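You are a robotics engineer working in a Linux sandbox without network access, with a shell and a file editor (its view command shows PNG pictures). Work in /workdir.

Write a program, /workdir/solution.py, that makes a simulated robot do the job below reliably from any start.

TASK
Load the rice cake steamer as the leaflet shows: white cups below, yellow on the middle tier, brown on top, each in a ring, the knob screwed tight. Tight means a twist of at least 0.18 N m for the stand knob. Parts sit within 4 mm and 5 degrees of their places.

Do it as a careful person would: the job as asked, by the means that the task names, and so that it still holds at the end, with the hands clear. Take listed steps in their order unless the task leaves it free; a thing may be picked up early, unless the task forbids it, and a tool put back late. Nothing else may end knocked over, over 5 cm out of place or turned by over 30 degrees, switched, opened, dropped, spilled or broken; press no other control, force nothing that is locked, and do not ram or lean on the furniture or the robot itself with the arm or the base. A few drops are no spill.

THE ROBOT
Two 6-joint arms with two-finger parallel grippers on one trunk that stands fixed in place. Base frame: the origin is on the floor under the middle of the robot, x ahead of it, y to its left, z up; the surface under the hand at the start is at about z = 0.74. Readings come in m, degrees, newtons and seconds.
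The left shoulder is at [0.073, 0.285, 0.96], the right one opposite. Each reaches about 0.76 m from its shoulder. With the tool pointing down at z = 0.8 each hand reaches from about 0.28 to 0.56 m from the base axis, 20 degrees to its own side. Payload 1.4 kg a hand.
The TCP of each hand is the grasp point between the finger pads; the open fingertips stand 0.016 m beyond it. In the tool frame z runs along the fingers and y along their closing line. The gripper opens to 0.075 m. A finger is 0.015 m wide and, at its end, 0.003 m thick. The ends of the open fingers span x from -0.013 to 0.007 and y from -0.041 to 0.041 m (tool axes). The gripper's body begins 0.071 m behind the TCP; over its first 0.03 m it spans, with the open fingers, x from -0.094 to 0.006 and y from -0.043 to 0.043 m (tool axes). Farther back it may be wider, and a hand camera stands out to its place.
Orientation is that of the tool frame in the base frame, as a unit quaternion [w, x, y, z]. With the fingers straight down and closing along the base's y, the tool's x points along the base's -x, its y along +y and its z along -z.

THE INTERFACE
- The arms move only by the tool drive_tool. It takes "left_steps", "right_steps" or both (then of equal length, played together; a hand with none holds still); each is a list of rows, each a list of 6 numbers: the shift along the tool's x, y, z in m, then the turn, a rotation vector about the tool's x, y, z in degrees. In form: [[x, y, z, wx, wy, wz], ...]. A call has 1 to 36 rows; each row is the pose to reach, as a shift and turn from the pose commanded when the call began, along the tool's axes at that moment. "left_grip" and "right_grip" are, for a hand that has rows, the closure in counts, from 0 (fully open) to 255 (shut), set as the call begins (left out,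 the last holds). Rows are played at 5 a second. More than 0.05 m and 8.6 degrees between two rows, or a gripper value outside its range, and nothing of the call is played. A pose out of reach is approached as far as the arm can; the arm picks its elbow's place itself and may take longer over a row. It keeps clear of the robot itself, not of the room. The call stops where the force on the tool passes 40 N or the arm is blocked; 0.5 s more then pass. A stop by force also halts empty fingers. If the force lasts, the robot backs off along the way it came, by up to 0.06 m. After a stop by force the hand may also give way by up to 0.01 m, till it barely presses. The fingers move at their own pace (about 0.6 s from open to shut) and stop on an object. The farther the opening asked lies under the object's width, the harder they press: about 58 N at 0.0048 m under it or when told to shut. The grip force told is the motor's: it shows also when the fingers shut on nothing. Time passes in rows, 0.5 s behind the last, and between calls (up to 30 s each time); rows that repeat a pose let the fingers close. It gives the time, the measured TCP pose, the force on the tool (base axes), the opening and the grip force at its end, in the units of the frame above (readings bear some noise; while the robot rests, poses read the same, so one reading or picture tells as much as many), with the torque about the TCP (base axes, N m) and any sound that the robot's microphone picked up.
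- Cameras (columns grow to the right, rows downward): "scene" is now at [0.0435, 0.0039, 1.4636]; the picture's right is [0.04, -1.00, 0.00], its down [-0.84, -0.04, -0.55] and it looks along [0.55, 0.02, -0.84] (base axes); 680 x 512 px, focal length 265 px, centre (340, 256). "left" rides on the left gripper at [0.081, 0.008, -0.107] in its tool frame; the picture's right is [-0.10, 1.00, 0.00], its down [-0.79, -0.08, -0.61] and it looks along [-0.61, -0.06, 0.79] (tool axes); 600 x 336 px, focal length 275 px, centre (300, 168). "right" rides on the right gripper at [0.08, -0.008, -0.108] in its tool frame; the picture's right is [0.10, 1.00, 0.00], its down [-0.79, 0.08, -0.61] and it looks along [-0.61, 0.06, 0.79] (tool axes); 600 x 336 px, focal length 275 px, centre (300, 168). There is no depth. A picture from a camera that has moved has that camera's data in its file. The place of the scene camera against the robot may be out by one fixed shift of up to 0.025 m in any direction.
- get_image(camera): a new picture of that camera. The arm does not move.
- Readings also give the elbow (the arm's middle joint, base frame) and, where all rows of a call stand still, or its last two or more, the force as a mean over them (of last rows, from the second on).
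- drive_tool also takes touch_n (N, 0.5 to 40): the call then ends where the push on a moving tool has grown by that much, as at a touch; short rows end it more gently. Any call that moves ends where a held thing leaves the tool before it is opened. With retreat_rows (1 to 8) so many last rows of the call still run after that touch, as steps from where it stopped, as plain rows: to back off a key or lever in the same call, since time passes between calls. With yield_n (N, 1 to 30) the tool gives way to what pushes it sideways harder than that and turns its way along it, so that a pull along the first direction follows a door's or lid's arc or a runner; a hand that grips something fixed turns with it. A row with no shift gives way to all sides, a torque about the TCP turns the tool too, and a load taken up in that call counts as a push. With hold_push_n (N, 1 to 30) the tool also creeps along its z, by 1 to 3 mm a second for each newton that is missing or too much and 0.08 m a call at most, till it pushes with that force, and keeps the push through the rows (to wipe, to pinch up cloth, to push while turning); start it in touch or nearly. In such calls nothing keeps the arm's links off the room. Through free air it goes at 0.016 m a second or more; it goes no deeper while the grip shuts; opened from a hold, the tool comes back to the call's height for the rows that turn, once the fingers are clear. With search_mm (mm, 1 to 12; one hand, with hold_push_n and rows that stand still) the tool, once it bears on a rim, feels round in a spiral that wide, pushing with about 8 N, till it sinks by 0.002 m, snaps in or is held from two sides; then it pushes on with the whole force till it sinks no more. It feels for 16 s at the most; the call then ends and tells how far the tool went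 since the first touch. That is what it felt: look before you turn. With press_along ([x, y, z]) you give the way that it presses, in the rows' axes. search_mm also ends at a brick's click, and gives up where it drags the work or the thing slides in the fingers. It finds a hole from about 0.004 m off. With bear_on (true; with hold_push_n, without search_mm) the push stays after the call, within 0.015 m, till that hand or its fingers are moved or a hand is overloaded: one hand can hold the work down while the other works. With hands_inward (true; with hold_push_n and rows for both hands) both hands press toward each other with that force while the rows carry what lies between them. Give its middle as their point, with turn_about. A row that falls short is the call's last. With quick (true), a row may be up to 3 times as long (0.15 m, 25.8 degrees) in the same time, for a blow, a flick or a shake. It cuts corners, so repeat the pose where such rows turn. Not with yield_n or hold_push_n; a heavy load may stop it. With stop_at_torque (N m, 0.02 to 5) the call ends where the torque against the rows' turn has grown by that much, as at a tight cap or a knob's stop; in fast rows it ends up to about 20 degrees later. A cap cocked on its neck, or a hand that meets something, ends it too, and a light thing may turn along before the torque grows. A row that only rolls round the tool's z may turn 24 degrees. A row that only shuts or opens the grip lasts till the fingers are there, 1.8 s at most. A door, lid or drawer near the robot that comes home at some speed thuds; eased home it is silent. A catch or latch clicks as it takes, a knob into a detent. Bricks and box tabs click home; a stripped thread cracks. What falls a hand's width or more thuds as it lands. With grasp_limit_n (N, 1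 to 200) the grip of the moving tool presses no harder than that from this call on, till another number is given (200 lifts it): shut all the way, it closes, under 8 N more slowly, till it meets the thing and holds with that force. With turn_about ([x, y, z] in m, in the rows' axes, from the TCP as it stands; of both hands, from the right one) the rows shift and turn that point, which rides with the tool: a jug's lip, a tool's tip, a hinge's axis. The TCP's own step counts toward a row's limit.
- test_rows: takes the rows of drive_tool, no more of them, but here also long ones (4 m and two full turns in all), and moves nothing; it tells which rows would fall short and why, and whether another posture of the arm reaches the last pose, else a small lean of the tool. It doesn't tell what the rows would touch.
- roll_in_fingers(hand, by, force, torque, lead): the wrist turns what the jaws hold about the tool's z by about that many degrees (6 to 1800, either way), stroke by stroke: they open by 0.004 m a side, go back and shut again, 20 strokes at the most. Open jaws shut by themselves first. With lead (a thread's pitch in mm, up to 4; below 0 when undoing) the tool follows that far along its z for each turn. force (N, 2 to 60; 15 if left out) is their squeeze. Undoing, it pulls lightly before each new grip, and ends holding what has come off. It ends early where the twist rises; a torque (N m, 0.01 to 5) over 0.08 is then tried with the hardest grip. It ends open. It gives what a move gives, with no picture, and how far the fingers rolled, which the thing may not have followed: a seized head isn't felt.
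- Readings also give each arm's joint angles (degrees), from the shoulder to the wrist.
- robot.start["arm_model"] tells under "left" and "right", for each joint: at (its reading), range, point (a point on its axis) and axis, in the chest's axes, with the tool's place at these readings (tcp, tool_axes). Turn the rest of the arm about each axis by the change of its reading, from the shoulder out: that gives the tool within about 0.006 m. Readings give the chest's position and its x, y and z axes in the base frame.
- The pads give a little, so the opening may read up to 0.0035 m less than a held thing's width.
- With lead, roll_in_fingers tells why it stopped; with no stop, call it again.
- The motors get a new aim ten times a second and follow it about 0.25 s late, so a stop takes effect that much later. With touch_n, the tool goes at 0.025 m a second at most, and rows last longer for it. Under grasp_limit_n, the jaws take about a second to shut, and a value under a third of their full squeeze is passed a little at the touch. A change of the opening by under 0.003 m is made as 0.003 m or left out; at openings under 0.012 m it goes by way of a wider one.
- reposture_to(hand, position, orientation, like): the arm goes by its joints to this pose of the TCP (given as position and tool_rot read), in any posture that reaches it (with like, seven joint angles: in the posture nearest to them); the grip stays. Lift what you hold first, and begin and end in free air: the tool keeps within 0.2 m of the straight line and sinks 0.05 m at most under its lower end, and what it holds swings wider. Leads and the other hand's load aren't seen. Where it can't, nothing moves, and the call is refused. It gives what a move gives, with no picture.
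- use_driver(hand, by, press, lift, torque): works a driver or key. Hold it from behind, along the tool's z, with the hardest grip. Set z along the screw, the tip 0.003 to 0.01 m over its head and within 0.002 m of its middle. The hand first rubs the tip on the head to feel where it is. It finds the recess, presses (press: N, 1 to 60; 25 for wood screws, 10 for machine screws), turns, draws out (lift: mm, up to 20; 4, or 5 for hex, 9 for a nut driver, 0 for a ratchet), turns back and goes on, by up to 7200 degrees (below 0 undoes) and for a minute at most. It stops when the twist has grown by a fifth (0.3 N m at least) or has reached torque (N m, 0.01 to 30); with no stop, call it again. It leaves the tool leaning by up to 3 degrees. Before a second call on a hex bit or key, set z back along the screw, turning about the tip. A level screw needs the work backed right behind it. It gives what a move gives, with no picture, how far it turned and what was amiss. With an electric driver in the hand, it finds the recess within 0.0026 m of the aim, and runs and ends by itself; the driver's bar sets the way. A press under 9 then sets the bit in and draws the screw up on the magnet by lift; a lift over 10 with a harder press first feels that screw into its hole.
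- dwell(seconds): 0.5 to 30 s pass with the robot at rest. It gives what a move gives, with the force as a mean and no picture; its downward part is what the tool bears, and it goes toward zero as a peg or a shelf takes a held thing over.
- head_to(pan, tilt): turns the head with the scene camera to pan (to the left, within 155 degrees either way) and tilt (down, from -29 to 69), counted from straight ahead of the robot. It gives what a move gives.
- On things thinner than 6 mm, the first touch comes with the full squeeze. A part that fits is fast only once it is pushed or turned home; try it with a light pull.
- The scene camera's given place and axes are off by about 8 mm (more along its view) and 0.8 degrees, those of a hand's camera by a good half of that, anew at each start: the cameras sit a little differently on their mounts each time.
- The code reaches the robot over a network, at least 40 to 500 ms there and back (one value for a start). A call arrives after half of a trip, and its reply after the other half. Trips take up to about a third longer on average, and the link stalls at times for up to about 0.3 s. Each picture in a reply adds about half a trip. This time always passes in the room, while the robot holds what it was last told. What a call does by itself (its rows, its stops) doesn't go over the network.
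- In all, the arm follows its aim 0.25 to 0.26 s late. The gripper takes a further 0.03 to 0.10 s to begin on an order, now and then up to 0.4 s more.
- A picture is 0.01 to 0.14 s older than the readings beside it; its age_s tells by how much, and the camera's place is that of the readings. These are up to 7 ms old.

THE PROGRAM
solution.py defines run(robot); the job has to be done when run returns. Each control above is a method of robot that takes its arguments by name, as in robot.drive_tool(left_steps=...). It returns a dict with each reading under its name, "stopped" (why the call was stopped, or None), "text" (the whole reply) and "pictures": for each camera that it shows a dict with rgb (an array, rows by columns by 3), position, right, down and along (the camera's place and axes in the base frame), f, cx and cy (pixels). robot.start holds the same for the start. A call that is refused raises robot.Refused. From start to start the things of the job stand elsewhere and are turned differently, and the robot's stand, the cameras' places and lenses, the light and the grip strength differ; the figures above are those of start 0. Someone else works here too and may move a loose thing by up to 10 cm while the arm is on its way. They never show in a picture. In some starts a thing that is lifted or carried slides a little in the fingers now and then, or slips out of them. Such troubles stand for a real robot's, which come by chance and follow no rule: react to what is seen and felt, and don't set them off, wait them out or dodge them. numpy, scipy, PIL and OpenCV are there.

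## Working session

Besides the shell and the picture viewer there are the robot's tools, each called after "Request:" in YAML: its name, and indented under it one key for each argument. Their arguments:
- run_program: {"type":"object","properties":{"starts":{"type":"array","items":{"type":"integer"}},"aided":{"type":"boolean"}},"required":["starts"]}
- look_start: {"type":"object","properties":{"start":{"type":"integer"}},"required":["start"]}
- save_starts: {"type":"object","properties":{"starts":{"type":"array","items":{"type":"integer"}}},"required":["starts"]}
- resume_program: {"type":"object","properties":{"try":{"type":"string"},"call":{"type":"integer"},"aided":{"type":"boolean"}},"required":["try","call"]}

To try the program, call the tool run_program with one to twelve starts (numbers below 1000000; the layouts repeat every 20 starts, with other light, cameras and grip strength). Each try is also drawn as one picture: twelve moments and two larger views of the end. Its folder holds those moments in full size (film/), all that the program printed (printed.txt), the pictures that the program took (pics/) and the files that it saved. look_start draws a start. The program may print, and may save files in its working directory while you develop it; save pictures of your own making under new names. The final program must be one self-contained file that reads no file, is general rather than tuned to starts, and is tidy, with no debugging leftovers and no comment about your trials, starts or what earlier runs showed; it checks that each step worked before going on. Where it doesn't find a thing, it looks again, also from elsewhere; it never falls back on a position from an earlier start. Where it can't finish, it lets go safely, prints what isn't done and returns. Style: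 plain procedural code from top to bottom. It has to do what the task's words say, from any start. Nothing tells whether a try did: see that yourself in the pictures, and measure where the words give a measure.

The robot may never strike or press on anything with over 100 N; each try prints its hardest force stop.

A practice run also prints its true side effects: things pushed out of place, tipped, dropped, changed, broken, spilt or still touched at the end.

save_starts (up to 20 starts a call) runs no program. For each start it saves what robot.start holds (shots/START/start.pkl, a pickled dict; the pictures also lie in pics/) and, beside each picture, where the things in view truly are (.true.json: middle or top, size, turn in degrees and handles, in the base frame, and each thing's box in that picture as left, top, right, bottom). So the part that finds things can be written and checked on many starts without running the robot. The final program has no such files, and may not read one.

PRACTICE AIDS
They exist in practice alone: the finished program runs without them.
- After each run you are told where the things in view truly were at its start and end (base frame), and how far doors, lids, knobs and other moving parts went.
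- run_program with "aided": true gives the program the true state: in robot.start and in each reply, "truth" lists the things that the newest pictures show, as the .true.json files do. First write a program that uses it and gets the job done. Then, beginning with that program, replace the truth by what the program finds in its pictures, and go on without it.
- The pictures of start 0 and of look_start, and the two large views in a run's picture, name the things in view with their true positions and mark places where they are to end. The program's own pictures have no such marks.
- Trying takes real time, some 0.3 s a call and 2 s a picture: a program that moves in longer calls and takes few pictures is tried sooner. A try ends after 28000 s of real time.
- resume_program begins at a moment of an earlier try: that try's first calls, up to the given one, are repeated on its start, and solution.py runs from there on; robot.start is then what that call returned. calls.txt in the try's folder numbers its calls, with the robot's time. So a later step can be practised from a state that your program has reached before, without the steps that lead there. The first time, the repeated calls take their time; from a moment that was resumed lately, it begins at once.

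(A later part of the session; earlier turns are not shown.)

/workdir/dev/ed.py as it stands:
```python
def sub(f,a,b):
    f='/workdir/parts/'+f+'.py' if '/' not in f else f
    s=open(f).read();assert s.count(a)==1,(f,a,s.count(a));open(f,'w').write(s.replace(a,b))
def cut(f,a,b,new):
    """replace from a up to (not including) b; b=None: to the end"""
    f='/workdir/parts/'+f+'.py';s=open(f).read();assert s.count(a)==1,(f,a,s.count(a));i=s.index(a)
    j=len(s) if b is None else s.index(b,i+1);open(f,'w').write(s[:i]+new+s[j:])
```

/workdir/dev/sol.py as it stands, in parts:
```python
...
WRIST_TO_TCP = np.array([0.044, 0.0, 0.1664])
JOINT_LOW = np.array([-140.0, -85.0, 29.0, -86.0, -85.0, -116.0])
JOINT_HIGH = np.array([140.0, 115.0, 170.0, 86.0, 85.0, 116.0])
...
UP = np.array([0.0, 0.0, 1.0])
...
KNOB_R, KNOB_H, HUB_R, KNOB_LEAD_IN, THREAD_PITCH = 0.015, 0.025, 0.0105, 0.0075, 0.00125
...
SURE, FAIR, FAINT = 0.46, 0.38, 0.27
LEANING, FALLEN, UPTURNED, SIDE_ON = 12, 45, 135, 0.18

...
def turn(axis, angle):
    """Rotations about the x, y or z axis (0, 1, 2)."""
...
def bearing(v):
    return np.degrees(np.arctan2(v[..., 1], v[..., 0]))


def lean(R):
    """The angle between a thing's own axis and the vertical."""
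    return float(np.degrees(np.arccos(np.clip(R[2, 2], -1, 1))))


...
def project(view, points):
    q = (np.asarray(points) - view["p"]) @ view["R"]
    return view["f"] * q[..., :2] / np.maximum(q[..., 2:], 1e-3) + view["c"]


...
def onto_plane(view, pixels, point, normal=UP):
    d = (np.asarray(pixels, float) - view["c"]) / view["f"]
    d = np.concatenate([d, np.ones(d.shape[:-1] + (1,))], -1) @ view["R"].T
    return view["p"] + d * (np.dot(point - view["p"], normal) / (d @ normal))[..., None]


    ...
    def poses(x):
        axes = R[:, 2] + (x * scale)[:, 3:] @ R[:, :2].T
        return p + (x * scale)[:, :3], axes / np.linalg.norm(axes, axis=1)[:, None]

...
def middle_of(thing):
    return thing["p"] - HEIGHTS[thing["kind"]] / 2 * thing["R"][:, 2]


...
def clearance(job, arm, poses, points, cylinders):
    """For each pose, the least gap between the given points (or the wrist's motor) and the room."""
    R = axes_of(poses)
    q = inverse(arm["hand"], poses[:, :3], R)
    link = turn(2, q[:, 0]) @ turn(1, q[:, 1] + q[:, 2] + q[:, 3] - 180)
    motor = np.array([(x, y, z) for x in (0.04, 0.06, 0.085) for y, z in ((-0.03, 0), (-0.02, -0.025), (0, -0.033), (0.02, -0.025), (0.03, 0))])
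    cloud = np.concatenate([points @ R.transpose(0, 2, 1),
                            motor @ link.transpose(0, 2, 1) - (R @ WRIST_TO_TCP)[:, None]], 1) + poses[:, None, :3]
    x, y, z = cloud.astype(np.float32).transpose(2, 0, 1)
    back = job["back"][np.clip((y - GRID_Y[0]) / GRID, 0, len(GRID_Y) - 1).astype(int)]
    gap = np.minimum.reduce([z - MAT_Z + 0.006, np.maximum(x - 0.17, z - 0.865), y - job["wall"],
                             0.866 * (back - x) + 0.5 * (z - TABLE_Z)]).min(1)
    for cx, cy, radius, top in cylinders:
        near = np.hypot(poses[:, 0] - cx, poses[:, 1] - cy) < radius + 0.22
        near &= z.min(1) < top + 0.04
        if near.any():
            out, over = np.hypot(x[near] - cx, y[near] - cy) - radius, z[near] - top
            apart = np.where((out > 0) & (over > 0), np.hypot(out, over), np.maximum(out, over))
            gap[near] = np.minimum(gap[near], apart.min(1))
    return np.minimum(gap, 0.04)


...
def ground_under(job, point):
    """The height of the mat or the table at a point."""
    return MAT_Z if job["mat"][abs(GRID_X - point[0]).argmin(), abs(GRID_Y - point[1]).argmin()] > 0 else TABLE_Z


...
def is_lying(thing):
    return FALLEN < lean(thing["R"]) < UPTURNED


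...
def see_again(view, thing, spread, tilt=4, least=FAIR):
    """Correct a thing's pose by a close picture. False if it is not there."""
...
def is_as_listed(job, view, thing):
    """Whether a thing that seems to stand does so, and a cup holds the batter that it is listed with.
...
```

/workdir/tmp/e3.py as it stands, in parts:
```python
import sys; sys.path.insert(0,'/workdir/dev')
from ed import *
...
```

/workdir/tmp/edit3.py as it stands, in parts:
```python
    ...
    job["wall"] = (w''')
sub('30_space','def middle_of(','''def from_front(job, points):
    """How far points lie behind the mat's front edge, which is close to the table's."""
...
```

```bash
cd /workdir; cat parts/70_cups.py
```

```text
# ---------------------------------------------------------------- taking and leaving

def grip_on(arm, z):
    """The point on the pads' middle line that is at the height z."""
    p, R = true_place(arm)
    return GRIP_POINT + UP * (z - (p + R @ GRIP_POINT)[2]) / R[2, 2]


def held_place(arm):
    p, R = true_place(arm)
    return p + R @ arm["held"]["p"], R @ arm["held"]["R"]


def hold(arm, thing):
    """Note how a thing lies in the hand."""
    p, R = true_place(arm)
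    arm["held"] = dict(thing, p=R.T @ (thing["p"] - p), R=R.T @ thing["R"])


def holding(job, arm):
    """Whether the fingers still hold their thing; if it is gone, the table has to be surveyed again."""
    held, squeeze = arm["held"], arm["reply"][arm["hand"] + "_finger_force"]
    if held is not None and (squeeze < 2 or abs(arm["opening"] - WIDTHS[held["kind"]]) > (0.022 if "grip" in held else 0.005)):
        job["things"].append(dict(held, p=np.r_[held_place(arm)[0][:2], MAT_Z + HEIGHTS[held["kind"]]], R=np.eye(3), lost=True))
        job["dropped"].add(held["kind"])
        arm["held"], job["stale"] = None, True
    return arm["held"] is not None


def rise(job, arm, height=HOVER):
    """Go straight up, as far as the arm reaches."""
    poses = [raised(true_pose(arm), height * share) for share in (1, 0.8, 0.6, 0.4)]
    return straight(job, arm, next((pose for pose in poses if joint_room(arm, pose) > 0), poses[-1]))


def let_go(job, arm, opening):
    arm["held"] = None
    drive(job, arm, [slack(arm)] * 4, opening=opening)


def grip(job, arm, force):
    """Shut the fingers till they press on something."""
    for _ in range(3):
        drive(job, arm, [arm["aim"]] * 2, opening=0, grasp_limit_n=force)
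        if arm["reply"][arm["hand"] + "_finger_force"] > 0.5 * min(force, 30):
            break


def shut_on(job, arm, thing):
    """Shut the fingers on a thing and lift it; where they miss, open them and draw back.

    They hold at an opening just under its width, as fingers told to shut would squeeze a round thing out like a pip.
    """
    before, force = arm["opening"], GRIP_FORCES[thing["kind"]]
    drive(job, arm, [slack(arm)])
    grip(job, arm, force)
    hold(arm, thing)
    forget(job, thing)
    if holding(job, arm):
        arm["held"]["p"][1] -= grip_place(arm["held"])[1]
        drive(job, arm, [arm["aim"]] * 2, opening=arm["opening"] - force / GRIP_STIFFNESS - 0.0005)
    else:
        let_go(job, arm, before)
    rise(job, arm)
    return holding(job, arm)


def see_again(view, thing, spread, tilt=4, least=FAIR):
    """Correct a thing's pose by a close picture. False if it is not there."""
    if thing["kind"] == "tier":
        seen = find_plate(view, thing["p"], thing["R"], 3 * spread, spread, tilt)
    else:
        seen = fit_outline(view, thing["kind"], thing["p"], thing["R"], [spread, spread, min(spread, 0.003 + tilt / 4000)], tilt)
    if seen is None or seen.get("mark", 1) < least:
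        return False
    thing.update(seen)
    return True


def is_as_listed(job, view, thing):
    """Whether a thing that seems to stand does so, and a cup holds the batter that it is listed with.

    After a drop, a fallen knob can pass for a standing one, and a cup's steel foot for white batter.
    """
    if thing["kind"] == "knob" and "knob" in job["dropped"] and not is_fallen(thing):
        return find_fallen_knob(job, view) is None
    if thing["kind"] != "cup" or not shows_batter(view, thing["p"], thing["R"], 0.3):
        return True
    doubtful = "cup" in job["dropped"] and thing["colour"] == "white" and thing["mark"] < 0.6
    fallen = find_fallen_cup(job, view) if doubtful else None
    return batter_colour(view, thing) in (None, thing["colour"]) and (fallen is None or flat_distance(fallen["p"], thing["p"]) > 0.03)


def find_again(job, view, thing, spread):
    """Correct a thing's pose by a close picture; where it is not there, the table has to be surveyed again."""
    if see_again(view, thing, spread) and is_as_listed(job, view, thing):
        if thing["kind"] == "knob" and lean(thing["R"]) < LEANING:
            thing["p"] = onto_plane(view, project(view, thing["p"]), UP * (ground_under(job, thing["p"]) + KNOB_H))
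        return True
    job["stale"] = thing["lost"] = True
    notice_stray(job, view, thing["kind"])
    return False


def close_in(job, arm, thing, angles):
    """Bring the open fingers round a thing, looking at it from above and once more from between them."""
    opening = OPENINGS[thing["kind"]]
    if not travel(job, arm, raised(pose_at(grip_place(thing), angles), HOVER), opening=opening):
        return False
    view = look(job, arm)
    job["stale"] |= notice(job, view)
    if not find_again(job, view, thing, 0.007):
        return False
    for _ in range(3):
        pose = pose_at(grip_place(thing), angles)
        if rate_poses(job, arm, pose[None], opening, thing)[0] < 0:
            break
        if flat_distance(true_pose(arm), pose) > 0.008:
            straight(job, arm, raised(pose, 0.03))
        if not straight(job, arm, pose) or not find_again(job, look(job, arm), thing, 0.004):
            break
        place = grip_place(thing)
        if abs(grip_on(arm, place[2])[2]) < 0.006 and trim(job, arm, grip_on(arm, place[2]), place, 0.002):
            return True
        rise(job, arm, 0.025)
    rise(job, arm)
    return False


def take(job, arm, thing, angles):
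    """Pick a thing up, and note the pose where that fails."""
    pose = pose_at(grip_place(thing), angles)
    if close_in(job, arm, thing, angles) and shut_on(job, arm, thing):
        return True
    job["failures"].append((arm["hand"], pose))
    arm["aim_known"] = False
    return False


def see_held(arm, view):
    """Correct how a thing lies in the hand, in which it may have slid."""
    p, R = held_place(arm)
    thing = dict(arm["held"], p=p, R=R)
    seen = see_again(view, thing, 0.003, 6, FAINT) or see_again(view, thing, 0.007, 15, FAINT)
    hold(arm, thing)
    return seen


def upright_pose(job, arm, point, target, angles, opening):
    """The pose that puts a point of the held thing at a target, with that thing as upright as the arm can hold it."""
    R = axes_of(np.r_[0, 0, 0, angles])
    correction = -to_rotvec(axes_along(R @ arm["held"]["R"][:, 2]))
    poses = np.array([pose_at(target, pose_of(target, from_rotvec(share * correction) @ R)[3:], point) for share in np.linspace(1, 0, 9)])
    marks = rate_poses(job, arm, poses, opening, lift=0.02)
    return poses[np.argmax(marks >= min(0.25, marks.max()))]


def foot_of(arm):
    """The middle of the held thing's underside, in tool axes."""
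    return arm["held"]["p"] - HEIGHTS[arm["held"]["kind"]] * arm["held"]["R"][:, 2]


def set_down(job, arm, spot, angles):
    """Stand the held thing on the mat, or lay it there if it leans too far."""
    held, foot, height = arm["held"], foot_of(arm), HEIGHTS[arm["held"]["kind"]]
    pose = upright_pose(job, arm, foot, spot, angles, OPENINGS[held["kind"]])
    R = axes_of(pose) @ held["R"]
    upper, lower = np.sin(np.radians(lean(R))) * np.array(RADII[held["kind"]])
    edge = max(lower, upper - height * R[2, 2])
    if not travel(job, arm, raised(pose, HOVER + edge / 2)) or not straight(job, arm, raised(pose, edge + 0.006)) or not holding(job, arm):
        job["failures"].append((arm["hand"], pose))
        return
    place = np.r_[sink(job, arm, foot, spot[2] + edge)[:2], spot[2]]
    let_go(job, arm, OPENINGS[held["kind"]])
    job["things"].append({"kind": held["kind"], "colour": held.get("colour"), "p": place + UP * height,
                          "R": turn(2, bearing(R[:, 0])), "lost": lean(R) > FALLEN})
    job["stale"] |= lean(R) > FALLEN
    rise(job, arm)


def lean_left(arm, poses, marks):
    """For a table of poses to let go in, the held thing's lean once it is at rest.

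    Where it stays fallen, the lean counts for more the less the hand can tilt there to right it.
    """
    axes = axes_of(poses) @ arm["held"]["R"][:, 2]
    rest = np.interp(np.degrees(np.arccos(np.clip(axes[..., 2], -1, 1))), [0, 25, FALLEN, 100, 125], [0, 25, 80, 80, 180])
    along = abs(wrap(bearing(axes)[..., None] - poses[0, :, 3], 180)) < 4
    return rest + (rest > 25) * 5 * (len(TILTS) - (along * (marks > 0.2).sum(0)).max(-1))


def put_aside(job, arm, near=None):
    """Stand whatever the hand holds on a clear place, near the hand or a given place, as upright as the arm can."""
    for _ in range(3):
        if not holding(job, arm):
            return
        kind, here, options = arm["held"]["kind"], true_pose(arm), []
        aim, radius = here if near is None else near, max(RADII[kind][0], CUP_R)
        for spot in free_spots(job, aim, radius + 0.015 * (near is not None), 100) or free_spots(job, aim, radius, 100):
            poses, marks = grip_table(job, arm, standing_grip(kind, spot), OPENINGS[kind])
            worth = np.minimum(marks, 0.5) - lean_left(arm, poses, marks) / 50 - abs(wrap(poses[..., 3] - here[3])) / 2000
            worth[marks < 0.05] = -np.inf
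            options.append((worth.max() - spot_cost(job, spot, aim), spot, poses.reshape(-1, 6)[worth.argmax(), 3:]))
        worth, spot, angles = max(options, key=lambda option: option[0], default=(-np.inf, None, None))
        if worth > -np.inf:
            set_down(job, arm, spot, angles)


def best_hand(job, thing, grips=righting_grip):
    """The arm that can best grip a thing however it lies, with the angles and their mark."""
    return max(((arm, *grips(job, arm, thing)) for arm in job["arms"].values()), key=lambda option: option[2])


def stand_up(job, thing):
    """Stand a leaning or fallen thing upright on the mat, or take a step toward that. False if nothing can be done.

    The steps are to move a cup that is in the way, to turn a thing that is upside down onto its side,
    and to carry a lying one to where the arm has room for it.
    """
    thing.pop("grip", None)
    if lean(thing["R"]) > UPTURNED:
        thing["grip"] = -0.7 * HEIGHTS[thing["kind"]]
    mover, (arm, angles, mark) = thing, best_hand(job, thing)
    neighbours = [cup for cup in loose(job, "cup") if cup is not thing and flat_distance(cup["p"], thing["p"]) < 0.13]
    for cup in neighbours if mark < 0.08 else []:
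        freed, move = best_hand(dict(job, things=[other for other in job["things"] if other is not cup]), thing)[2], best_hand(job, cup)
        if min(freed - 0.03, move[2]) > max(mark, 0):
            mover, (arm, angles), mark = cup, move[:2], min(freed - 0.03, move[2])
    crosswise = best_hand(job, thing, crosswise_grip)
    if is_lying(thing) and crosswise[2] > mark:
        mover, (arm, angles, mark), thing["grip"] = thing, crosswise, -HEIGHTS[thing["kind"]] / 2
    if mark > 0 and take(job, arm, mover, angles):
        see_held(arm, look(job, arm))
        job["clutter"] = [(*thing["p"][:2], 0.09, TABLE_Z)] * (mover is not thing)
        put_aside(job, arm, WORKPLACE[arm["hand"]] if is_fallen(mover) else None)
        job["clutter"] = []
    return mark > 0


def fetch(job, kind, colour, seats):
    """Take a cup or the knob for one of the seats, by way of a stop on the mat where need be.

    Gives the arm that holds it, the seat's name and the angles to leave it, or None.
    """
    idle = 0
    for _ in range(20):
        if job["stale"]:
            survey(job)
        things = loose(job, kind, colour)
        things = [thing for thing in things if flat_distance(thing["p"], job["top"]["p"]) < PLATE_R] or things
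        if any(stand_up(job, thing) for thing in things if is_fallen(thing)):
            continue
        plan = plan_move(job, [thing for thing in things if lean(thing["R"]) < LEANING], seats(job))
        if plan is None:
            if not any(stand_up(job, thing) for thing in things if not is_fallen(thing)):
                job["stale"], idle = True, idle + 1
                for thing in things:
                    thing["lost"] = True
            if idle == 3:
                return None
            continue
        arm, thing, first, last, name, place = plan
        if take(job, arm, thing, first):
            if name is not None:
                return arm, name, last
            set_down(job, arm, place, last)
            put_aside(job, arm)
    return None


# ---------------------------------------------------------------- the cups

def free_rings(job):
    return {ring: ring_place(job, ring) for ring in range(4) if ring not in job["filled"]}


def put_in_ring(job, arm, ring, angles):
    """Lower the held cup into a ring and let it go."""
    if not travel(job, arm, raised(pose_at(ring_place(job, ring), angles, foot_of(arm)), 0.038)):
        return False
    for _ in range(3):
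        view, expected = look(job, arm), ring_place(job, ring)
        if not holding(job, arm) or not see_held(arm, view):
            return False
        if not see_top(job, view):
            find_stand(job, arm)
            return False
        foot, seat = foot_of(arm), ring_place(job, ring)
        pose = upright_pose(job, arm, foot, seat, angles, 0.06)
        if flat_distance(seat, expected) > 0.01 or lean(axes_of(pose) @ arm["held"]["R"]) > 11:
            return False
        straight(job, arm, swung_up(arm, pose, 0.014), stride=0.007)
        if point_slopes(arm, foot, arm["q"])[0][2] > seat[2] + 0.007 and trim(job, arm, foot, seat + UP * 0.0035, 0.001, True):
            end = sink(job, arm, foot, seat[2])
            if holding(job, arm) and flat_distance(end, seat) < 0.0035 and end[2] < seat[2] + 0.008:
                let_go(job, arm, 0.062)
                job["filled"].append(ring)
                rise(job, arm)
                return True
        rise(job, arm, 0.025)
    return False


def other_ring(job, arm):
    """The best free ring for the held cup at the hand's tilt, with the angles to leave it there, or None."""
    tilt = abs(TILTS - true_pose(arm)[4]).argmin()
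    grips = {ring: best_grips(job, arm, seat + UP * CUP_H, "cup", lift=0.035) for ring, seat in free_rings(job).items()}
    ring = max(grips, key=lambda ring: grips[ring][1][tilt])
    return (ring, grips[ring][0][tilt, 3:]) if grips[ring][1][tilt] > 0.3 else None


def check_ring(job, view, ring):
    """Whether a picture shows a cup flat in this ring; None where it cannot tell. A perched cup counts as loose again."""
    rim = ring_place(job, ring) + UP * CUP_H
    cup = fit_outline(view, "cup", rim + UP * 0.001, np.eye(3), 0.003, 8)
    if cup["mark"] < FAIR or facing(view, rim, UP) > 0.87 or not in_picture(view, rim + circle(CUP_R, 0, 12), 0).all():
        return None
    if lean(cup["R"]) < 4.5 and flat_distance(cup["p"], rim) < 0.005:
        return True
    job["filled"].remove(ring)
    job["things"].append(dict(cup, colour=COLOURS[job["level"]]))
    return False


def confirm_rings(job, rings, view=None):
    """Look at these rings, from one side after the other, till it is clear for each whether its cup sits in it."""
    for heading in (0, 50, -50, 90, -90):
        if rings and view is None:
            view = look_at(job, np.mean([ring_place(job, ring) for ring in rings], 0) + UP * CUP_H / 2, 0.21, heading, 10)
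        if view is not None:
            see_top(job, view)
            rings, view = [ring for ring in rings if check_ring(job, view, ring) is None], None
    if rings:
        job.update(filled=[ring for ring in job["filled"] if ring not in rings], stale=True)


def fill_rings(job):
    """Put the four cups of this level's colour into its rings, and look over them all at the end."""
    for _ in range(14):
        fetched = fetch(job, "cup", COLOURS[job["level"]], free_rings)
        if fetched is None:
            return False
        arm, ring, angles = fetched
        if not put_in_ring(job, arm, ring, angles) and holding(job, arm):
            job["failures"].append((arm["hand"], pose_at(ring_place(job, ring) + UP * CUP_H, angles)))
            ring, angles = other_ring(job, arm) or (None, None)
            if ring is not None:
                put_in_ring(job, arm, ring, angles)
        if ring in job["filled"]:
            confirm_rings(job, [ring], look(job, arm))
        put_aside(job, arm)
        if len(job["filled"]) == 4:
            confirm_rings(job, list(job["filled"]))
        if len(job["filled"]) == 4:
            return True
    return False
```

```bash
cd /workdir; cat parts/75_tiers.py parts/80_knob.py parts/90_run.py; sed -n 155,194p parts/20_cam.py; sed -n 1,72p parts/25_rims.py
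```

```text
# ---------------------------------------------------------------- the tiers

def post_tip(job):
    return np.r_[job["top"]["p"][:2], POST_TOP]


def askew(job, R):
    """By how much a tier's rings are turned against those of the top plate."""
    return wrap(bearing((job["top"]["R"].T @ R)[:, 0]), 90)


def plan_tier(job):
    """(arm, tier, angles to take it, angles to leave it), with its rings over those below where that can be done."""
    seat, options = job["top"]["p"] + UP * (TIER_PITCH + GRIP_HEIGHTS["tier"]), []
    for arm in job["arms"].values():
        leaves, leave_marks = grip_table(job, arm, seat, 0.04, lift=POST_TOP + 0.058 - seat[2])
        for tier in loose(job, "tier"):
            takes, take_marks = grip_table(job, arm, grip_place(tier), OPENINGS["tier"], tier)
            turned = wrap(askew(job, tier["R"]) + leaves[0, None, :, 3] - takes[0, :, None, 3], 90)
            marks = np.minimum(take_marks[:, :, None], leave_marks[:, None, :]) * np.where(abs(turned) <= 3.75, 1, 0.2)
            tilt, first, last = np.unravel_index(marks.argmax(), marks.shape)
            options.append((marks.max(), (arm, tier, takes[tilt, first, 3:], leaves[tilt, last, 3:])))
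    mark, plan = max(options, key=lambda option: option[0], default=(0, None))
    return plan if mark > 0 else None


def feel_for_post(job, arm, angles, depth):
    """Lower the held tier or knob onto the post's tip, place after place, till the tip is in its bore."""
    kind, tip = arm["held"]["kind"], post_tip(job)
    if not travel(job, arm, raised(pose_at(tip, angles, foot_of(arm)), 0.022)):
        return False
    for offset in PROBES @ turn(2, angles[0]).T:
        view = look(job, arm)
        if not holding(job, arm) or not see_held(arm, view):
            return False
        if kind == "tier":
            angles = angles - [np.clip(askew(job, axes_of(np.r_[tip, angles]) @ arm["held"]["R"]), -6, 6), 0, 0]
        elif not see_top(job, view) or flat_distance(post_tip(job), tip) > 0.01:
            return False
        foot, tip = foot_of(arm), post_tip(job)
        pose = upright_pose(job, arm, foot, tip + offset, angles, 0.04)
        if lean(axes_of(pose) @ arm["held"]["R"]) > 5:
            return False
        straight(job, arm, swung_up(arm, pose, 0.009), stride=0.006)
        if trim(job, arm, foot, tip + offset, 0.0008, True):
            sink(job, arm, foot, tip[2] - depth)
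            if holding(job, arm) and see_held(arm, look(job, arm)):
                p, R = held_place(arm)
                if p[2] - HEIGHTS[kind] < tip[2] - 0.6 * depth and lean(R) < 6:
                    return True
        straight(job, arm, raised(pose, 0.018))
    return False


def put_on_post(job, arm, angles, depth):
    """Bring the held tier or knob onto the post, looking for the stand again where that fails."""
    relative = angles[0] - bearing(job["top"]["p"] - SHOULDER[arm["hand"]])
    for _ in range(2):
        if feel_for_post(job, arm, angles, depth):
            return True
        if not holding(job, arm) or not find_stand(job, arm) or not holding(job, arm):
            break
        angles = np.r_[bearing(job["top"]["p"] - SHOULDER[arm["hand"]]) + relative, angles[1:]]
    put_aside(job, arm)
    return False


def slide_down(job, arm):
    """Lower the held tier along the post till it rests on the sleeve below, let it go and look at it."""
    seat, foot = job["top"]["p"] + UP * SLEEVE_H, foot_of(arm)
    angles = upright_pose(job, arm, foot, seat, true_pose(arm)[3:], 0.04)[3:]
    for z in np.linspace(POST_TOP - 0.01, seat[2], 4)[1:]:
        straight(job, arm, pose_at(np.r_[seat[:2], z], angles, foot), stride=0.006)
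    sink(job, arm, foot, seat[2] - 0.002)
    yaw = bearing(held_place(arm)[1][:, 0])
    let_go(job, arm, OPENINGS["tier"])
    job.update(top={"p": job["top"]["p"] + UP * TIER_PITCH, "R": turn(2, yaw)}, level=job["level"] + 1, filled=[])
    rise(job, arm)
    return see_top(job, look(job, arm)) or find_stand(job, arm)


def add_tier(job):
    """Put a tier on the post, over the cups that are there."""
    for _ in range(8):
        if job["stale"]:
            survey(job)
        plan = plan_tier(job)
        if plan is None:
            job["stale"] = True
            continue
        arm, tier, first, last = plan
        if take(job, arm, tier, first) and put_on_post(job, arm, last, 0.009):
            return slide_down(job, arm)
    return False


# ---------------------------------------------------------------- the knob

def knob_grip(job, turned):
    """Where the knob is gripped on the post after it has been turned by some angle."""
    foot = max(POST_TOP - KNOB_LEAD_IN - THREAD_PITCH * turned / 360, job["top"]["p"][2] + SLEEVE_H)
    return standing_grip("knob", np.r_[job["top"]["p"][:2], foot])


def plan_stroke(job, arm):
    """The hand's angles at the start and at the end of the best clockwise stroke, or None."""
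    poses, marks = grip_table(job, arm, knob_grip(job, 0), OPENINGS["knob"], lift=0.008)
    strokes = []
    for row, fit in zip(poses, (marks > 0.4) & (abs(HEADINGS) <= 70)):
        labels, count = ndimage.label(fit)
        strokes += [row[labels == label][[-1, 0], 3:] for label in range(1, count + 1)]
    strokes = [(first, last) for first, last in strokes if first[0] - last[0] > 40]
    return max(strokes, key=lambda stroke: stroke[0][0] - stroke[1][0] - abs(stroke[0][1] - 12), default=None)


def swing(job, arm, point, angles, step=7.0, **options):
    """Turn the hand about its grip point, which is to stay at a given point, to these angles."""
    start = true_pose(arm)[3:]
    end = np.r_[start[0] + wrap(angles[0] - start[0]), angles[1:]]
    path = pose_at(point, eased(start, end, int(np.linalg.norm(end - start) / step + 2.5)))
    return follow(job, arm, joints_for(arm, path), **options)


def press(job, arm, force):
    """Change smoothly to pressing the held knob down with this force."""
    before, arm["held"]["press"] = arm["aim"], force
    drive(job, arm, list(np.linspace(before, slack(arm), 5)) + [slack(arm)])


def tighten(job, arm, first, last):
    """Bear down on the knob so that the stand cannot spin, and turn it in small steps. Gives the twist reached."""
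    press(job, arm, TWIST_PRESS)
    p, R = true_place(arm)
    point, twists = np.r_[job["top"]["p"][:2], (p + R @ GRIP_POINT)[2]], [0, 0]
    for heading in np.arange(first[0] - 4, max(last[0], first[0] - 42), -3.0):
        swing(job, arm, point, np.r_[heading, first[1:]])
        twists.append(arm["reply"][arm["hand"] + "_torque"][2])
        if min(twists[-2:]) > TWIST_AIM:
            break
    press(job, arm, 0)
    return np.median(twists[-3:])


def screw_down(job, arm):
    """Turn the knob on the post, stroke by stroke, till it is tight. Gives the twist reached."""
    stroke, turned, twists, snug = plan_stroke(job, arm), 0.0, [0.0, 0.0], False
    for _ in range(0 if stroke is None else 130):
        let_go(job, arm, OPENINGS["knob"])
        if not arm["aim_known"]:
            reset_aim(job, arm)
        point = knob_grip(job, turned)
        swing(job, arm, point, stroke[0])
        drive(job, arm, [slack(arm)])
        grip(job, arm, 200)
        if abs(arm["opening"] - WIDTHS["knob"]) > 0.004:
            break
        hold(arm, {"kind": "knob", "p": point - UP * GRIP_HEIGHTS["knob"], "R": np.eye(3), "press": 4})
        if snug:
            twists.append(tighten(job, arm, *stroke))
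            snug = twists[-1] > TWIST_ENOUGH / 2
        else:
            nearly_home = point[2] < knob_grip(job, np.inf)[2] + 0.001
            snug = not swing(job, arm, point, stroke[1], 6.0, stop_at_torque=0.15 if nearly_home else 0.3)
        turned += wrap(stroke[0][0] - true_pose(arm)[3])
        if twists[-1] > TWIST_AIM or min(twists[-2:]) > TWIST_ENOUGH or turned > 3600:
            break
    let_go(job, arm, OPENINGS["knob"])
    if stroke is not None:
        swing(job, arm, knob_grip(job, turned), (stroke[0] + stroke[1]) / 2)
    job["clutter"] = [(*job["top"]["p"][:2], KNOB_R, knob_grip(job, turned)[2] - GRIP_HEIGHTS["knob"])]
    rise(job, arm)
    return twists[-1]


def knob_is_home(job):
    """Whether a close picture shows the knob upright and down on the top sleeve."""
    for heading in (0, 50, -50, 25, -25):
        view = look_at(job, job["top"]["p"] + UP * 0.02, 0.21, heading, 10)
        if view is not None and not see_top(job, view):
            find_stand(job, nearer_arms(job, job["top"]["p"])[0])
        elif view is not None:
            top = job["top"]["p"] + UP * (SLEEVE_H + KNOB_H)
            knob = fit_outline(view, "knob", top + UP * 0.002, np.eye(3), [0.001, 0.001, 0.004], 3)
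            if knob["mark"] > FAIR and np.linalg.norm(knob["p"] - top) < 0.004:
                return True
    return False


def fit_knob(job):
    """Put the knob on the post and screw it tight."""
    for _ in range(5):
        fetched = fetch(job, "knob", None, lambda job: {"post": post_tip(job)})
        if fetched is None:
            return False
        arm, _, angles = fetched
        if put_on_post(job, arm, angles, 0.007):
            return screw_down(job, arm) > TWIST_ENOUGH and knob_is_home(job)
    return False


# ---------------------------------------------------------------- the job

def new_job(robot):
    return {"robot": robot, "arms": {hand: new_arm(robot.start, hand) for hand in HANDS}, "head_error": np.zeros(6),
            "top": {"p": np.array([2.0, 0.0, MAT_Z]), "R": np.eye(3)}, "level": 0, "filled": [], "things": [],
            "stale": True, "surveys": 0, "failures": [], "dropped": set(), "clutter": [(0.4, 0.0, 1.0, 0.93)], "back": np.full(len(GRID_Y), 0.6),
            "front": (1, 0.2), "wall": -0.62, "doubt": 0.035}


def find_steamer(job):
    """Find the stand and the tiers, with the head turned another way at each attempt."""
    for pan, tilt in ((15, 58), (8, 55), (22, 60), (15, 52)):
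        take_readings(job, job["robot"].head_to(pan=pan, tilt=tilt))
        if calibrate(job):
            return True
    return False


def run(robot):
    job = new_job(robot)
    steps = [("finding the stand and the tiers", find_steamer), ("the white cups", fill_rings),
             ("the middle tier", add_tier), ("the yellow cups", fill_rings),
             ("the top tier", add_tier), ("the brown cups", fill_rings), ("the knob", fit_knob)]
    try:
        while steps and steps[0][1](job):
            steps.pop(0)
    except robot.Refused as refusal:
        print("The robot refused a move:", refusal)
    for arm in job["arms"].values():
        put_aside(job, arm)
        park(job, arm)
    print("Not done: " + ", ".join(name for name, _ in steps) if steps else "The steamer is loaded and its knob is tight.")
def few_holes(view, plate):
    """The small shift of a plate on which two or more of its steam holes agree, or None."""
    gaps = (dark_spots(view, plate["p"], plate["R"], 0.085)[0][:, None] - HOLES[:, :2]).reshape(-1, 2)
    gaps = gaps[np.linalg.norm(gaps, axis=1) < 0.004]
    agreeing = max((gaps[np.linalg.norm(gaps - gap, axis=1) < 0.0015] for gap in gaps), key=len, default=[])
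    return agreeing.mean(0) if len(agreeing) >= 2 else None


def finger_outline():
    """Points on the open fingers' outline in tool axes, with the picture's side that is outside."""
    z = np.linspace(-0.024, 0.013, 20)
    back = np.c_[np.interp(z, [-0.024, 0, 0.01, 0.014], [-0.033, -0.018, -0.0098, -0.0062]), np.full(20, 0.0375), z]
    z = np.linspace(-0.044, 0.013, 20)
    front = np.c_[np.full(20, 0.0065), np.interp(z, [-0.045, -0.012, 0.004, 0.016], [0.0587, 0.0447, 0.0417, 0.0396]), z]
    one = np.vstack([back, front, np.tile([0.0055, 0.0388, 0.016], (5, 1))])
    outward = np.repeat([[-1.0, 0.0], [1.0, 0.0], [0.0, -1.0]], [20, 20, 5], axis=0)
    return np.vstack([one, one * [1, -1, 1]]), np.vstack([outward, outward * [-1, 1]])


def find_mount(arm, views):
    """Where the hand's camera really sits on its mount, from the fingers' outline in its pictures."""
    image = cv2.GaussianBlur(np.mean([np.log(v["rgb"].mean(2) + 20) for v in views], 0), (0, 0), 0.6)
    points, outward = finger_outline()
    place, axes = arm["told_mount"]

    def contrast(shifts, twist, gap):
        view = dict(views[0], p=place, R=from_rotvec(twist) @ axes)
        pixels = project(view, points - shifts[:, None])
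        step = sample(image, pixels + gap * outward) - sample(image, pixels - gap * outward)
        return np.tanh(step / 0.6).mean(1)

    across, along = np.arange(-0.012, 0.0125, 0.001), np.arange(-0.024, 0.025, 0.002)
    shifts = np.stack(np.meshgrid(across, across, along), -1).reshape(-1, 3) @ axes.T
    start = shifts[contrast(shifts, np.zeros(3), 2.0).argmax()]
    fit = minimize(lambda x: 0.002 * (x[3:] ** 2).sum() - contrast(x[None, :3] / 1000, x[3:], 0.9)[0],
                   np.r_[start * 1000, 0, 0, 0], method="Nelder-Mead",
                   options={"initial_simplex": np.r_[start * 1000, 0, 0, 0] + np.vstack([np.zeros(6), np.diag([1, 1, 1, .3, .3, .3])])})
    return np.r_[fit.x[:3] / 1000, fit.x[3:]], -fit.fun


def edge_fields(view):
    """The picture's sharp colour edges as doubled-angle vectors, weak ones raised: as they are, and softened."""
    if "edges" not in view:
        fine, broad = [[cv2.Scharr(cv2.GaussianBlur(np.sqrt(view["rgb"] / view["rgb"].mean() + 0.05), (0, 0), blur),
                                   cv2.CV_32F, i, 1 - i, scale=1 / 32) for i in (1, 0)] for blur in (0.5, 2.5)]
        size, broad_size = [np.sqrt((gx * gx + gy * gy).sum(2)) + 1e-6 for gx, gy in (fine, broad)]
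        sharp = np.maximum(size - 0.8 * broad_size, 0)
        sharp /= np.hypot(cv2.dilate(sharp, disc(1)), 0.025)
        gx, gy = fine
        field = np.dstack([(gx * gx - gy * gy).sum(2), 2 * (gx * gy).sum(2)]) * (sharp / size ** 2)[..., None]
        view["edges"] = field, 1.5 * cv2.GaussianBlur(field, (0, 0), 1.8)
    return view["edges"]


def edge_marks(view, point, along, half, soft):
    """How well the picture shows lines of some half width at points (camera axes) that run along given ways.

    Gives a mark for each point and the length that its way has in the picture.
    """
    depth = np.maximum(point[2], 0.02)
    u, v = point[:2] / depth
    nx, ny = along[1] - v * along[2], u * along[2] - along[0]
    length = np.hypot(nx, ny) + 1e-9
    nx, ny, half = nx / length, ny / length, np.maximum(view["f"] * half / depth, 0.5)
    u, v = view["f"] * u + view["c"][0], view["f"] * v + view["c"][1]
    edge = sum(sample(edge_fields(view)[int(soft)], np.dstack([u + side * half * nx, v + side * half * ny])) for side in (-1, 1))
    return (edge[..., 0] * (nx * nx - ny * ny) + edge[..., 1] * 2 * nx * ny) / 2, length


def rim_frames(view, centres, axes):
    """Round things in the camera's axes: their centres and axes, the radius across the view and the one that points away."""
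    c = ((centres - view["p"]) @ view["R"]).astype(np.float32)
    n = np.broadcast_to(axes @ view["R"], c.shape).astype(np.float32)
    a = np.cross(c + np.float32([1e-4, 0, 0]), n)
    a /= np.linalg.norm(a, axis=1)[:, None]
    return [x.T[..., None] for x in (c, n, a, np.cross(n, a))]


def outline_marks(view, kind, centres, axes, soft=False, spokes=48):
    """How well the picture shows a cup or the knob with its top at each of these centres: its rim and its sides."""
    radius, half, (upper, first), (lower, last), weight = OUTLINES[kind]
    c, n, a, b = rim_frames(view, centres, axes)
    width = np.clip(-(n * c).sum(0) / np.linalg.norm(c, axis=0), 0.1, 1)
    angle = (np.arange(spokes, dtype=np.float32) + 0.5) * 2 * np.pi / spokes
    angle = np.arctan2(np.sqrt(width) * np.sin(angle), np.cos(angle))
    cos, sin = np.cos(angle), np.sin(angle)
    rim = edge_marks(view, c + radius * (cos * a + sin * b), cos * b - sin * a, half, soft)[0].mean(1)
    side, down = np.repeat(np.float32([-1, 1]), 5), np.tile(np.linspace(0, 1, 5, dtype=np.float32), 2)
    slant = side * a * (lower - upper) - n * (last - first)
    wall = edge_marks(view, c + side * a * upper - n * first + down * slant, slant, 0, soft)[0].mean(1)
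    return rim + np.clip(weight - width[:, 0], 0, 0.35) * (wall - rim)


def whole_parts(view, centres, axes, soft, spokes):
    """Marks and lengths along all that is in sight of a cup's rim, its foot and its two sides."""
    c, n, a, b = rim_frames(view, centres, axes)
    away, share = (n * c).sum(0), (np.arange(spokes, dtype=np.float32) + 0.5) / spokes
    limb = np.arccos(np.clip((away * (CUP_R - FOOT_R) / CUP_H - CUP_R) / ((b * c).sum(0) + 1e-6), -1, 1))
    parts = []
    for radius, depth, hidden in ((CUP_R - 0.0004, 0, limb * (away > 0)), (FOOT_R, CUP_H, limb * (away < CUP_H))):
        angle = hidden + 2 * (np.pi - hidden) * share
        parts.append(edge_marks(view, c - depth * n + radius * (np.cos(angle) * b + np.sin(angle) * a),
                                radius * 2 * (np.pi - hidden) * (np.cos(angle) * a - np.sin(angle) * b), 0, soft))
    for side in (-1, 1):
        out = np.cos(limb) * b + side * np.sin(limb) * a
        slant = out * (FOOT_R - CUP_R + 0.001) - n * CUP_H
        parts.append(edge_marks(view, c + out * (CUP_R - 0.001) + share * slant, 1.5 * slant * np.sin(limb), 0, soft))
    return np.array(parts).transpose(1, 0, 2, 3)


def whole_knob(view, centres, axes, soft, spokes):
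    """How well the picture shows the knob's silhouette, and its flat top or its hub and bore, whichever is in sight."""
```

```bash
cd /workdir; cat > tmp/p.py <<'EOF'
import sys
sys.path.insert(0,'/workdir/dev')
from ed import *
sub('70_cups','''def find_again(job, view, thing, spread):
    """Correct a thing's pose by a close picture; where it is not there, the table has to be surveyed again."""
    if see_again(view, thing, spread) and is_as_listed(job, view, thing):
        if thing["kind"] == "knob" and lean(thing["R"]) < LEANING:
            thing["p"] = onto_plane(view, project(view, thing["p"]), UP * (ground_under(job, thing["p"]) + KNOB_H))
        return True
''','''def rest_knob(job, view, knob):
    """Move the knob along the line of sight to where it rests on the ground: standing, lying or upside down."""
    middle, height = middle_of(knob), KNOB_H / 2
    if is_lying(knob):
        knob["R"], height = turn(2, bearing(knob["R"][:, 2])) @ turn(1, KNOB_LYING), KNOB_R - 0.001
    middle = onto_plane(view, project(view, middle), UP * (ground_under(job, middle) + height))
    knob["p"] = middle + KNOB_H / 2 * knob["R"][:, 2]


def find_again(job, view, thing, spread):
    """Correct a thing's pose by a close picture; where it is not there, the table has to be surveyed again."""
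    if see_again(view, thing, spread) and is_as_listed(job, view, thing):
        if thing["kind"] == "knob" and not LEANING < lean(thing["R"]) < FALLEN:
            rest_knob(job, view, thing)
        return True
''')
sub('00_head','LEANING, FALLEN, UPTURNED, SIDE_ON = 12, 45, 135, 0.18','LEANING, FALLEN, KNOB_LYING, UPTURNED, SIDE_ON = 12, 45, 82, 135, 0.18')
sub('30_space','''    motor = np.array([(x, y, z) for x in (0.04, 0.06, 0.085) for y, z in ((-0.03, 0), (-0.02, -0.025), (0, -0.033), (0.02, -0.025), (0.03, 0))])
    cloud = np.concatenate([points @ R.transpose(0, 2, 1),
                            motor @ link.transpose(0, 2, 1) - (R @ WRIST_TO_TCP)[:, None]], 1) + poses[:, None, :3]
''','''    cloud = np.concatenate([points @ R.transpose(0, 2, 1),
                            WRIST_BODY @ link.transpose(0, 2, 1) - (R @ WRIST_TO_TCP)[:, None]], 1) + poses[:, None, :3]
''')
sub('00_head','''JOINT_LOW =''','''WRIST_BODY = np.array([(x, y, z) for x in (0.04, 0.06, 0.085)
                       for y, z in ((-0.03, 0), (-0.02, -0.025), (0, -0.033), (0.02, -0.025), (0.03, 0))]
                      + [(0.085, y, z) for y in (-0.03, -0.01, 0.01, 0.03) for z in (0.02, 0.04, 0.06, 0.08)])
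JOINT_LOW =''')
EOF
python3 tmp/p.py; grep -n "KNOB_LYING\|WRIST_BODY" parts/*; cat dev/e18.py; cat dev/e15.py; cat build.sh
```

```text
parts/00_head.py:17:WRIST_BODY = np.array([(x, y, z) for x in (0.04, 0.06, 0.085)
parts/00_head.py:56:LEANING, FALLEN, KNOB_LYING, UPTURNED, SIDE_ON = 12, 45, 82, 135, 0.18
parts/30_space.py:75:                            WRIST_BODY @ link.transpose(0, 2, 1) - (R @ WRIST_TO_TCP)[:, None]], 1) + poses[:, None, :3]
parts/70_cups.py:98:        knob["R"], height = turn(2, bearing(knob["R"][:, 2])) @ turn(1, KNOB_LYING), KNOB_R - 0.001
_CAP=800
def _tk(arm): return [(t['centre'],t['tilt']) for t in arm['reply'].get('truth',[]) if 'knob' in t['name']]
def dev_main(robot):
    job=new_job(robot)
    print('cal',find_steamer(job));survey(job)
    for n in range(4):
        got=fetch(job,'knob',None,lambda job:{'post':post_tip(job)})
        if got is None: print('no knob',len(_LOG));break
        arm=got[0];look(job,arm);settle(job,arm);print('fetched',len(_LOG),_tk(arm))
        if n==3: put_aside(job,arm);break
        pose=raised(true_pose(arm),0.01)
        for dt,ds in (((35,0),(-35,0),(0,35),(0,-35),(25,0),(-25,0)),((0,40),(0,-40),(0,30),(0,-30)),((-45,0),(45,0),(0,25),(0,-25)))[n]:
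            g=pose+[0,0,0,0,dt,ds]
            if joint_room(arm,g)>0 and -40<g[4]<58 and clearance(job,arm,g[None],body_points(arm),obstacles(job))[0]>0.01: straight(job,arm,g);break
        drive(job,arm,[arm['aim']]*4,opening=0.04)
        grip(job,arm,30);holding(job,arm)
        print('drop',len(_LOG),_tk(arm))
        if _tk(arm) and _tk(arm)[0][0][2]<0.5: break
_N=[0]
_so=shut_on
def shut_on(job,arm,thing):
    up=lean(thing['R'])<10
    ok=_so(job,arm,thing)
    if ok and up:
        _N[0]+=1
        if _N[0] in (1,3):
            pose=raised(true_pose(arm),0.03)
            for dt,ds in ((45,0),(-45,0),(0,35),(0,-35),(35,0),(-35,0),(25,0),(-25,0)) if _N[0]==1 else ((0,40),(0,-40),(-45,0),(45,0),(0,30),(0,-30),(30,0),(-30,0)):
                g=pose+[0,0,0,0,dt,ds]
                if joint_room(arm,g)>0 and -40<g[4]<58: straight(job,arm,g);break
            drive(job,arm,[arm['aim']]*4,opening=0.07);grip(job,arm,30)
            T=[t for t in arm['reply'].get('truth',[]) if 'cup' in t['name'] and t['tilt']>5]
            print('drop',len(_LOG),[(t['centre'].__repr__(),t['tilt']) for t in T])
            return holding(job,arm)
    return ok
_CAP=1100
def dev_main(robot):
    job=new_job(robot)
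    print('cal',find_steamer(job));print('filled',fill_rings(job))
#!/bin/bash
# build.sh [dev files...] : with arguments, appends the development wrapper
cd /workdir; cat parts/*.py > dev/sol.py
if [ $# -gt 0 ]; then cat dev/sol.py dev/wrap.py "$@" > solution.py; else cp dev/sol.py solution.py; fi
python3 -c "import ast;ast.parse(open('/workdir/solution.py').read())"
```

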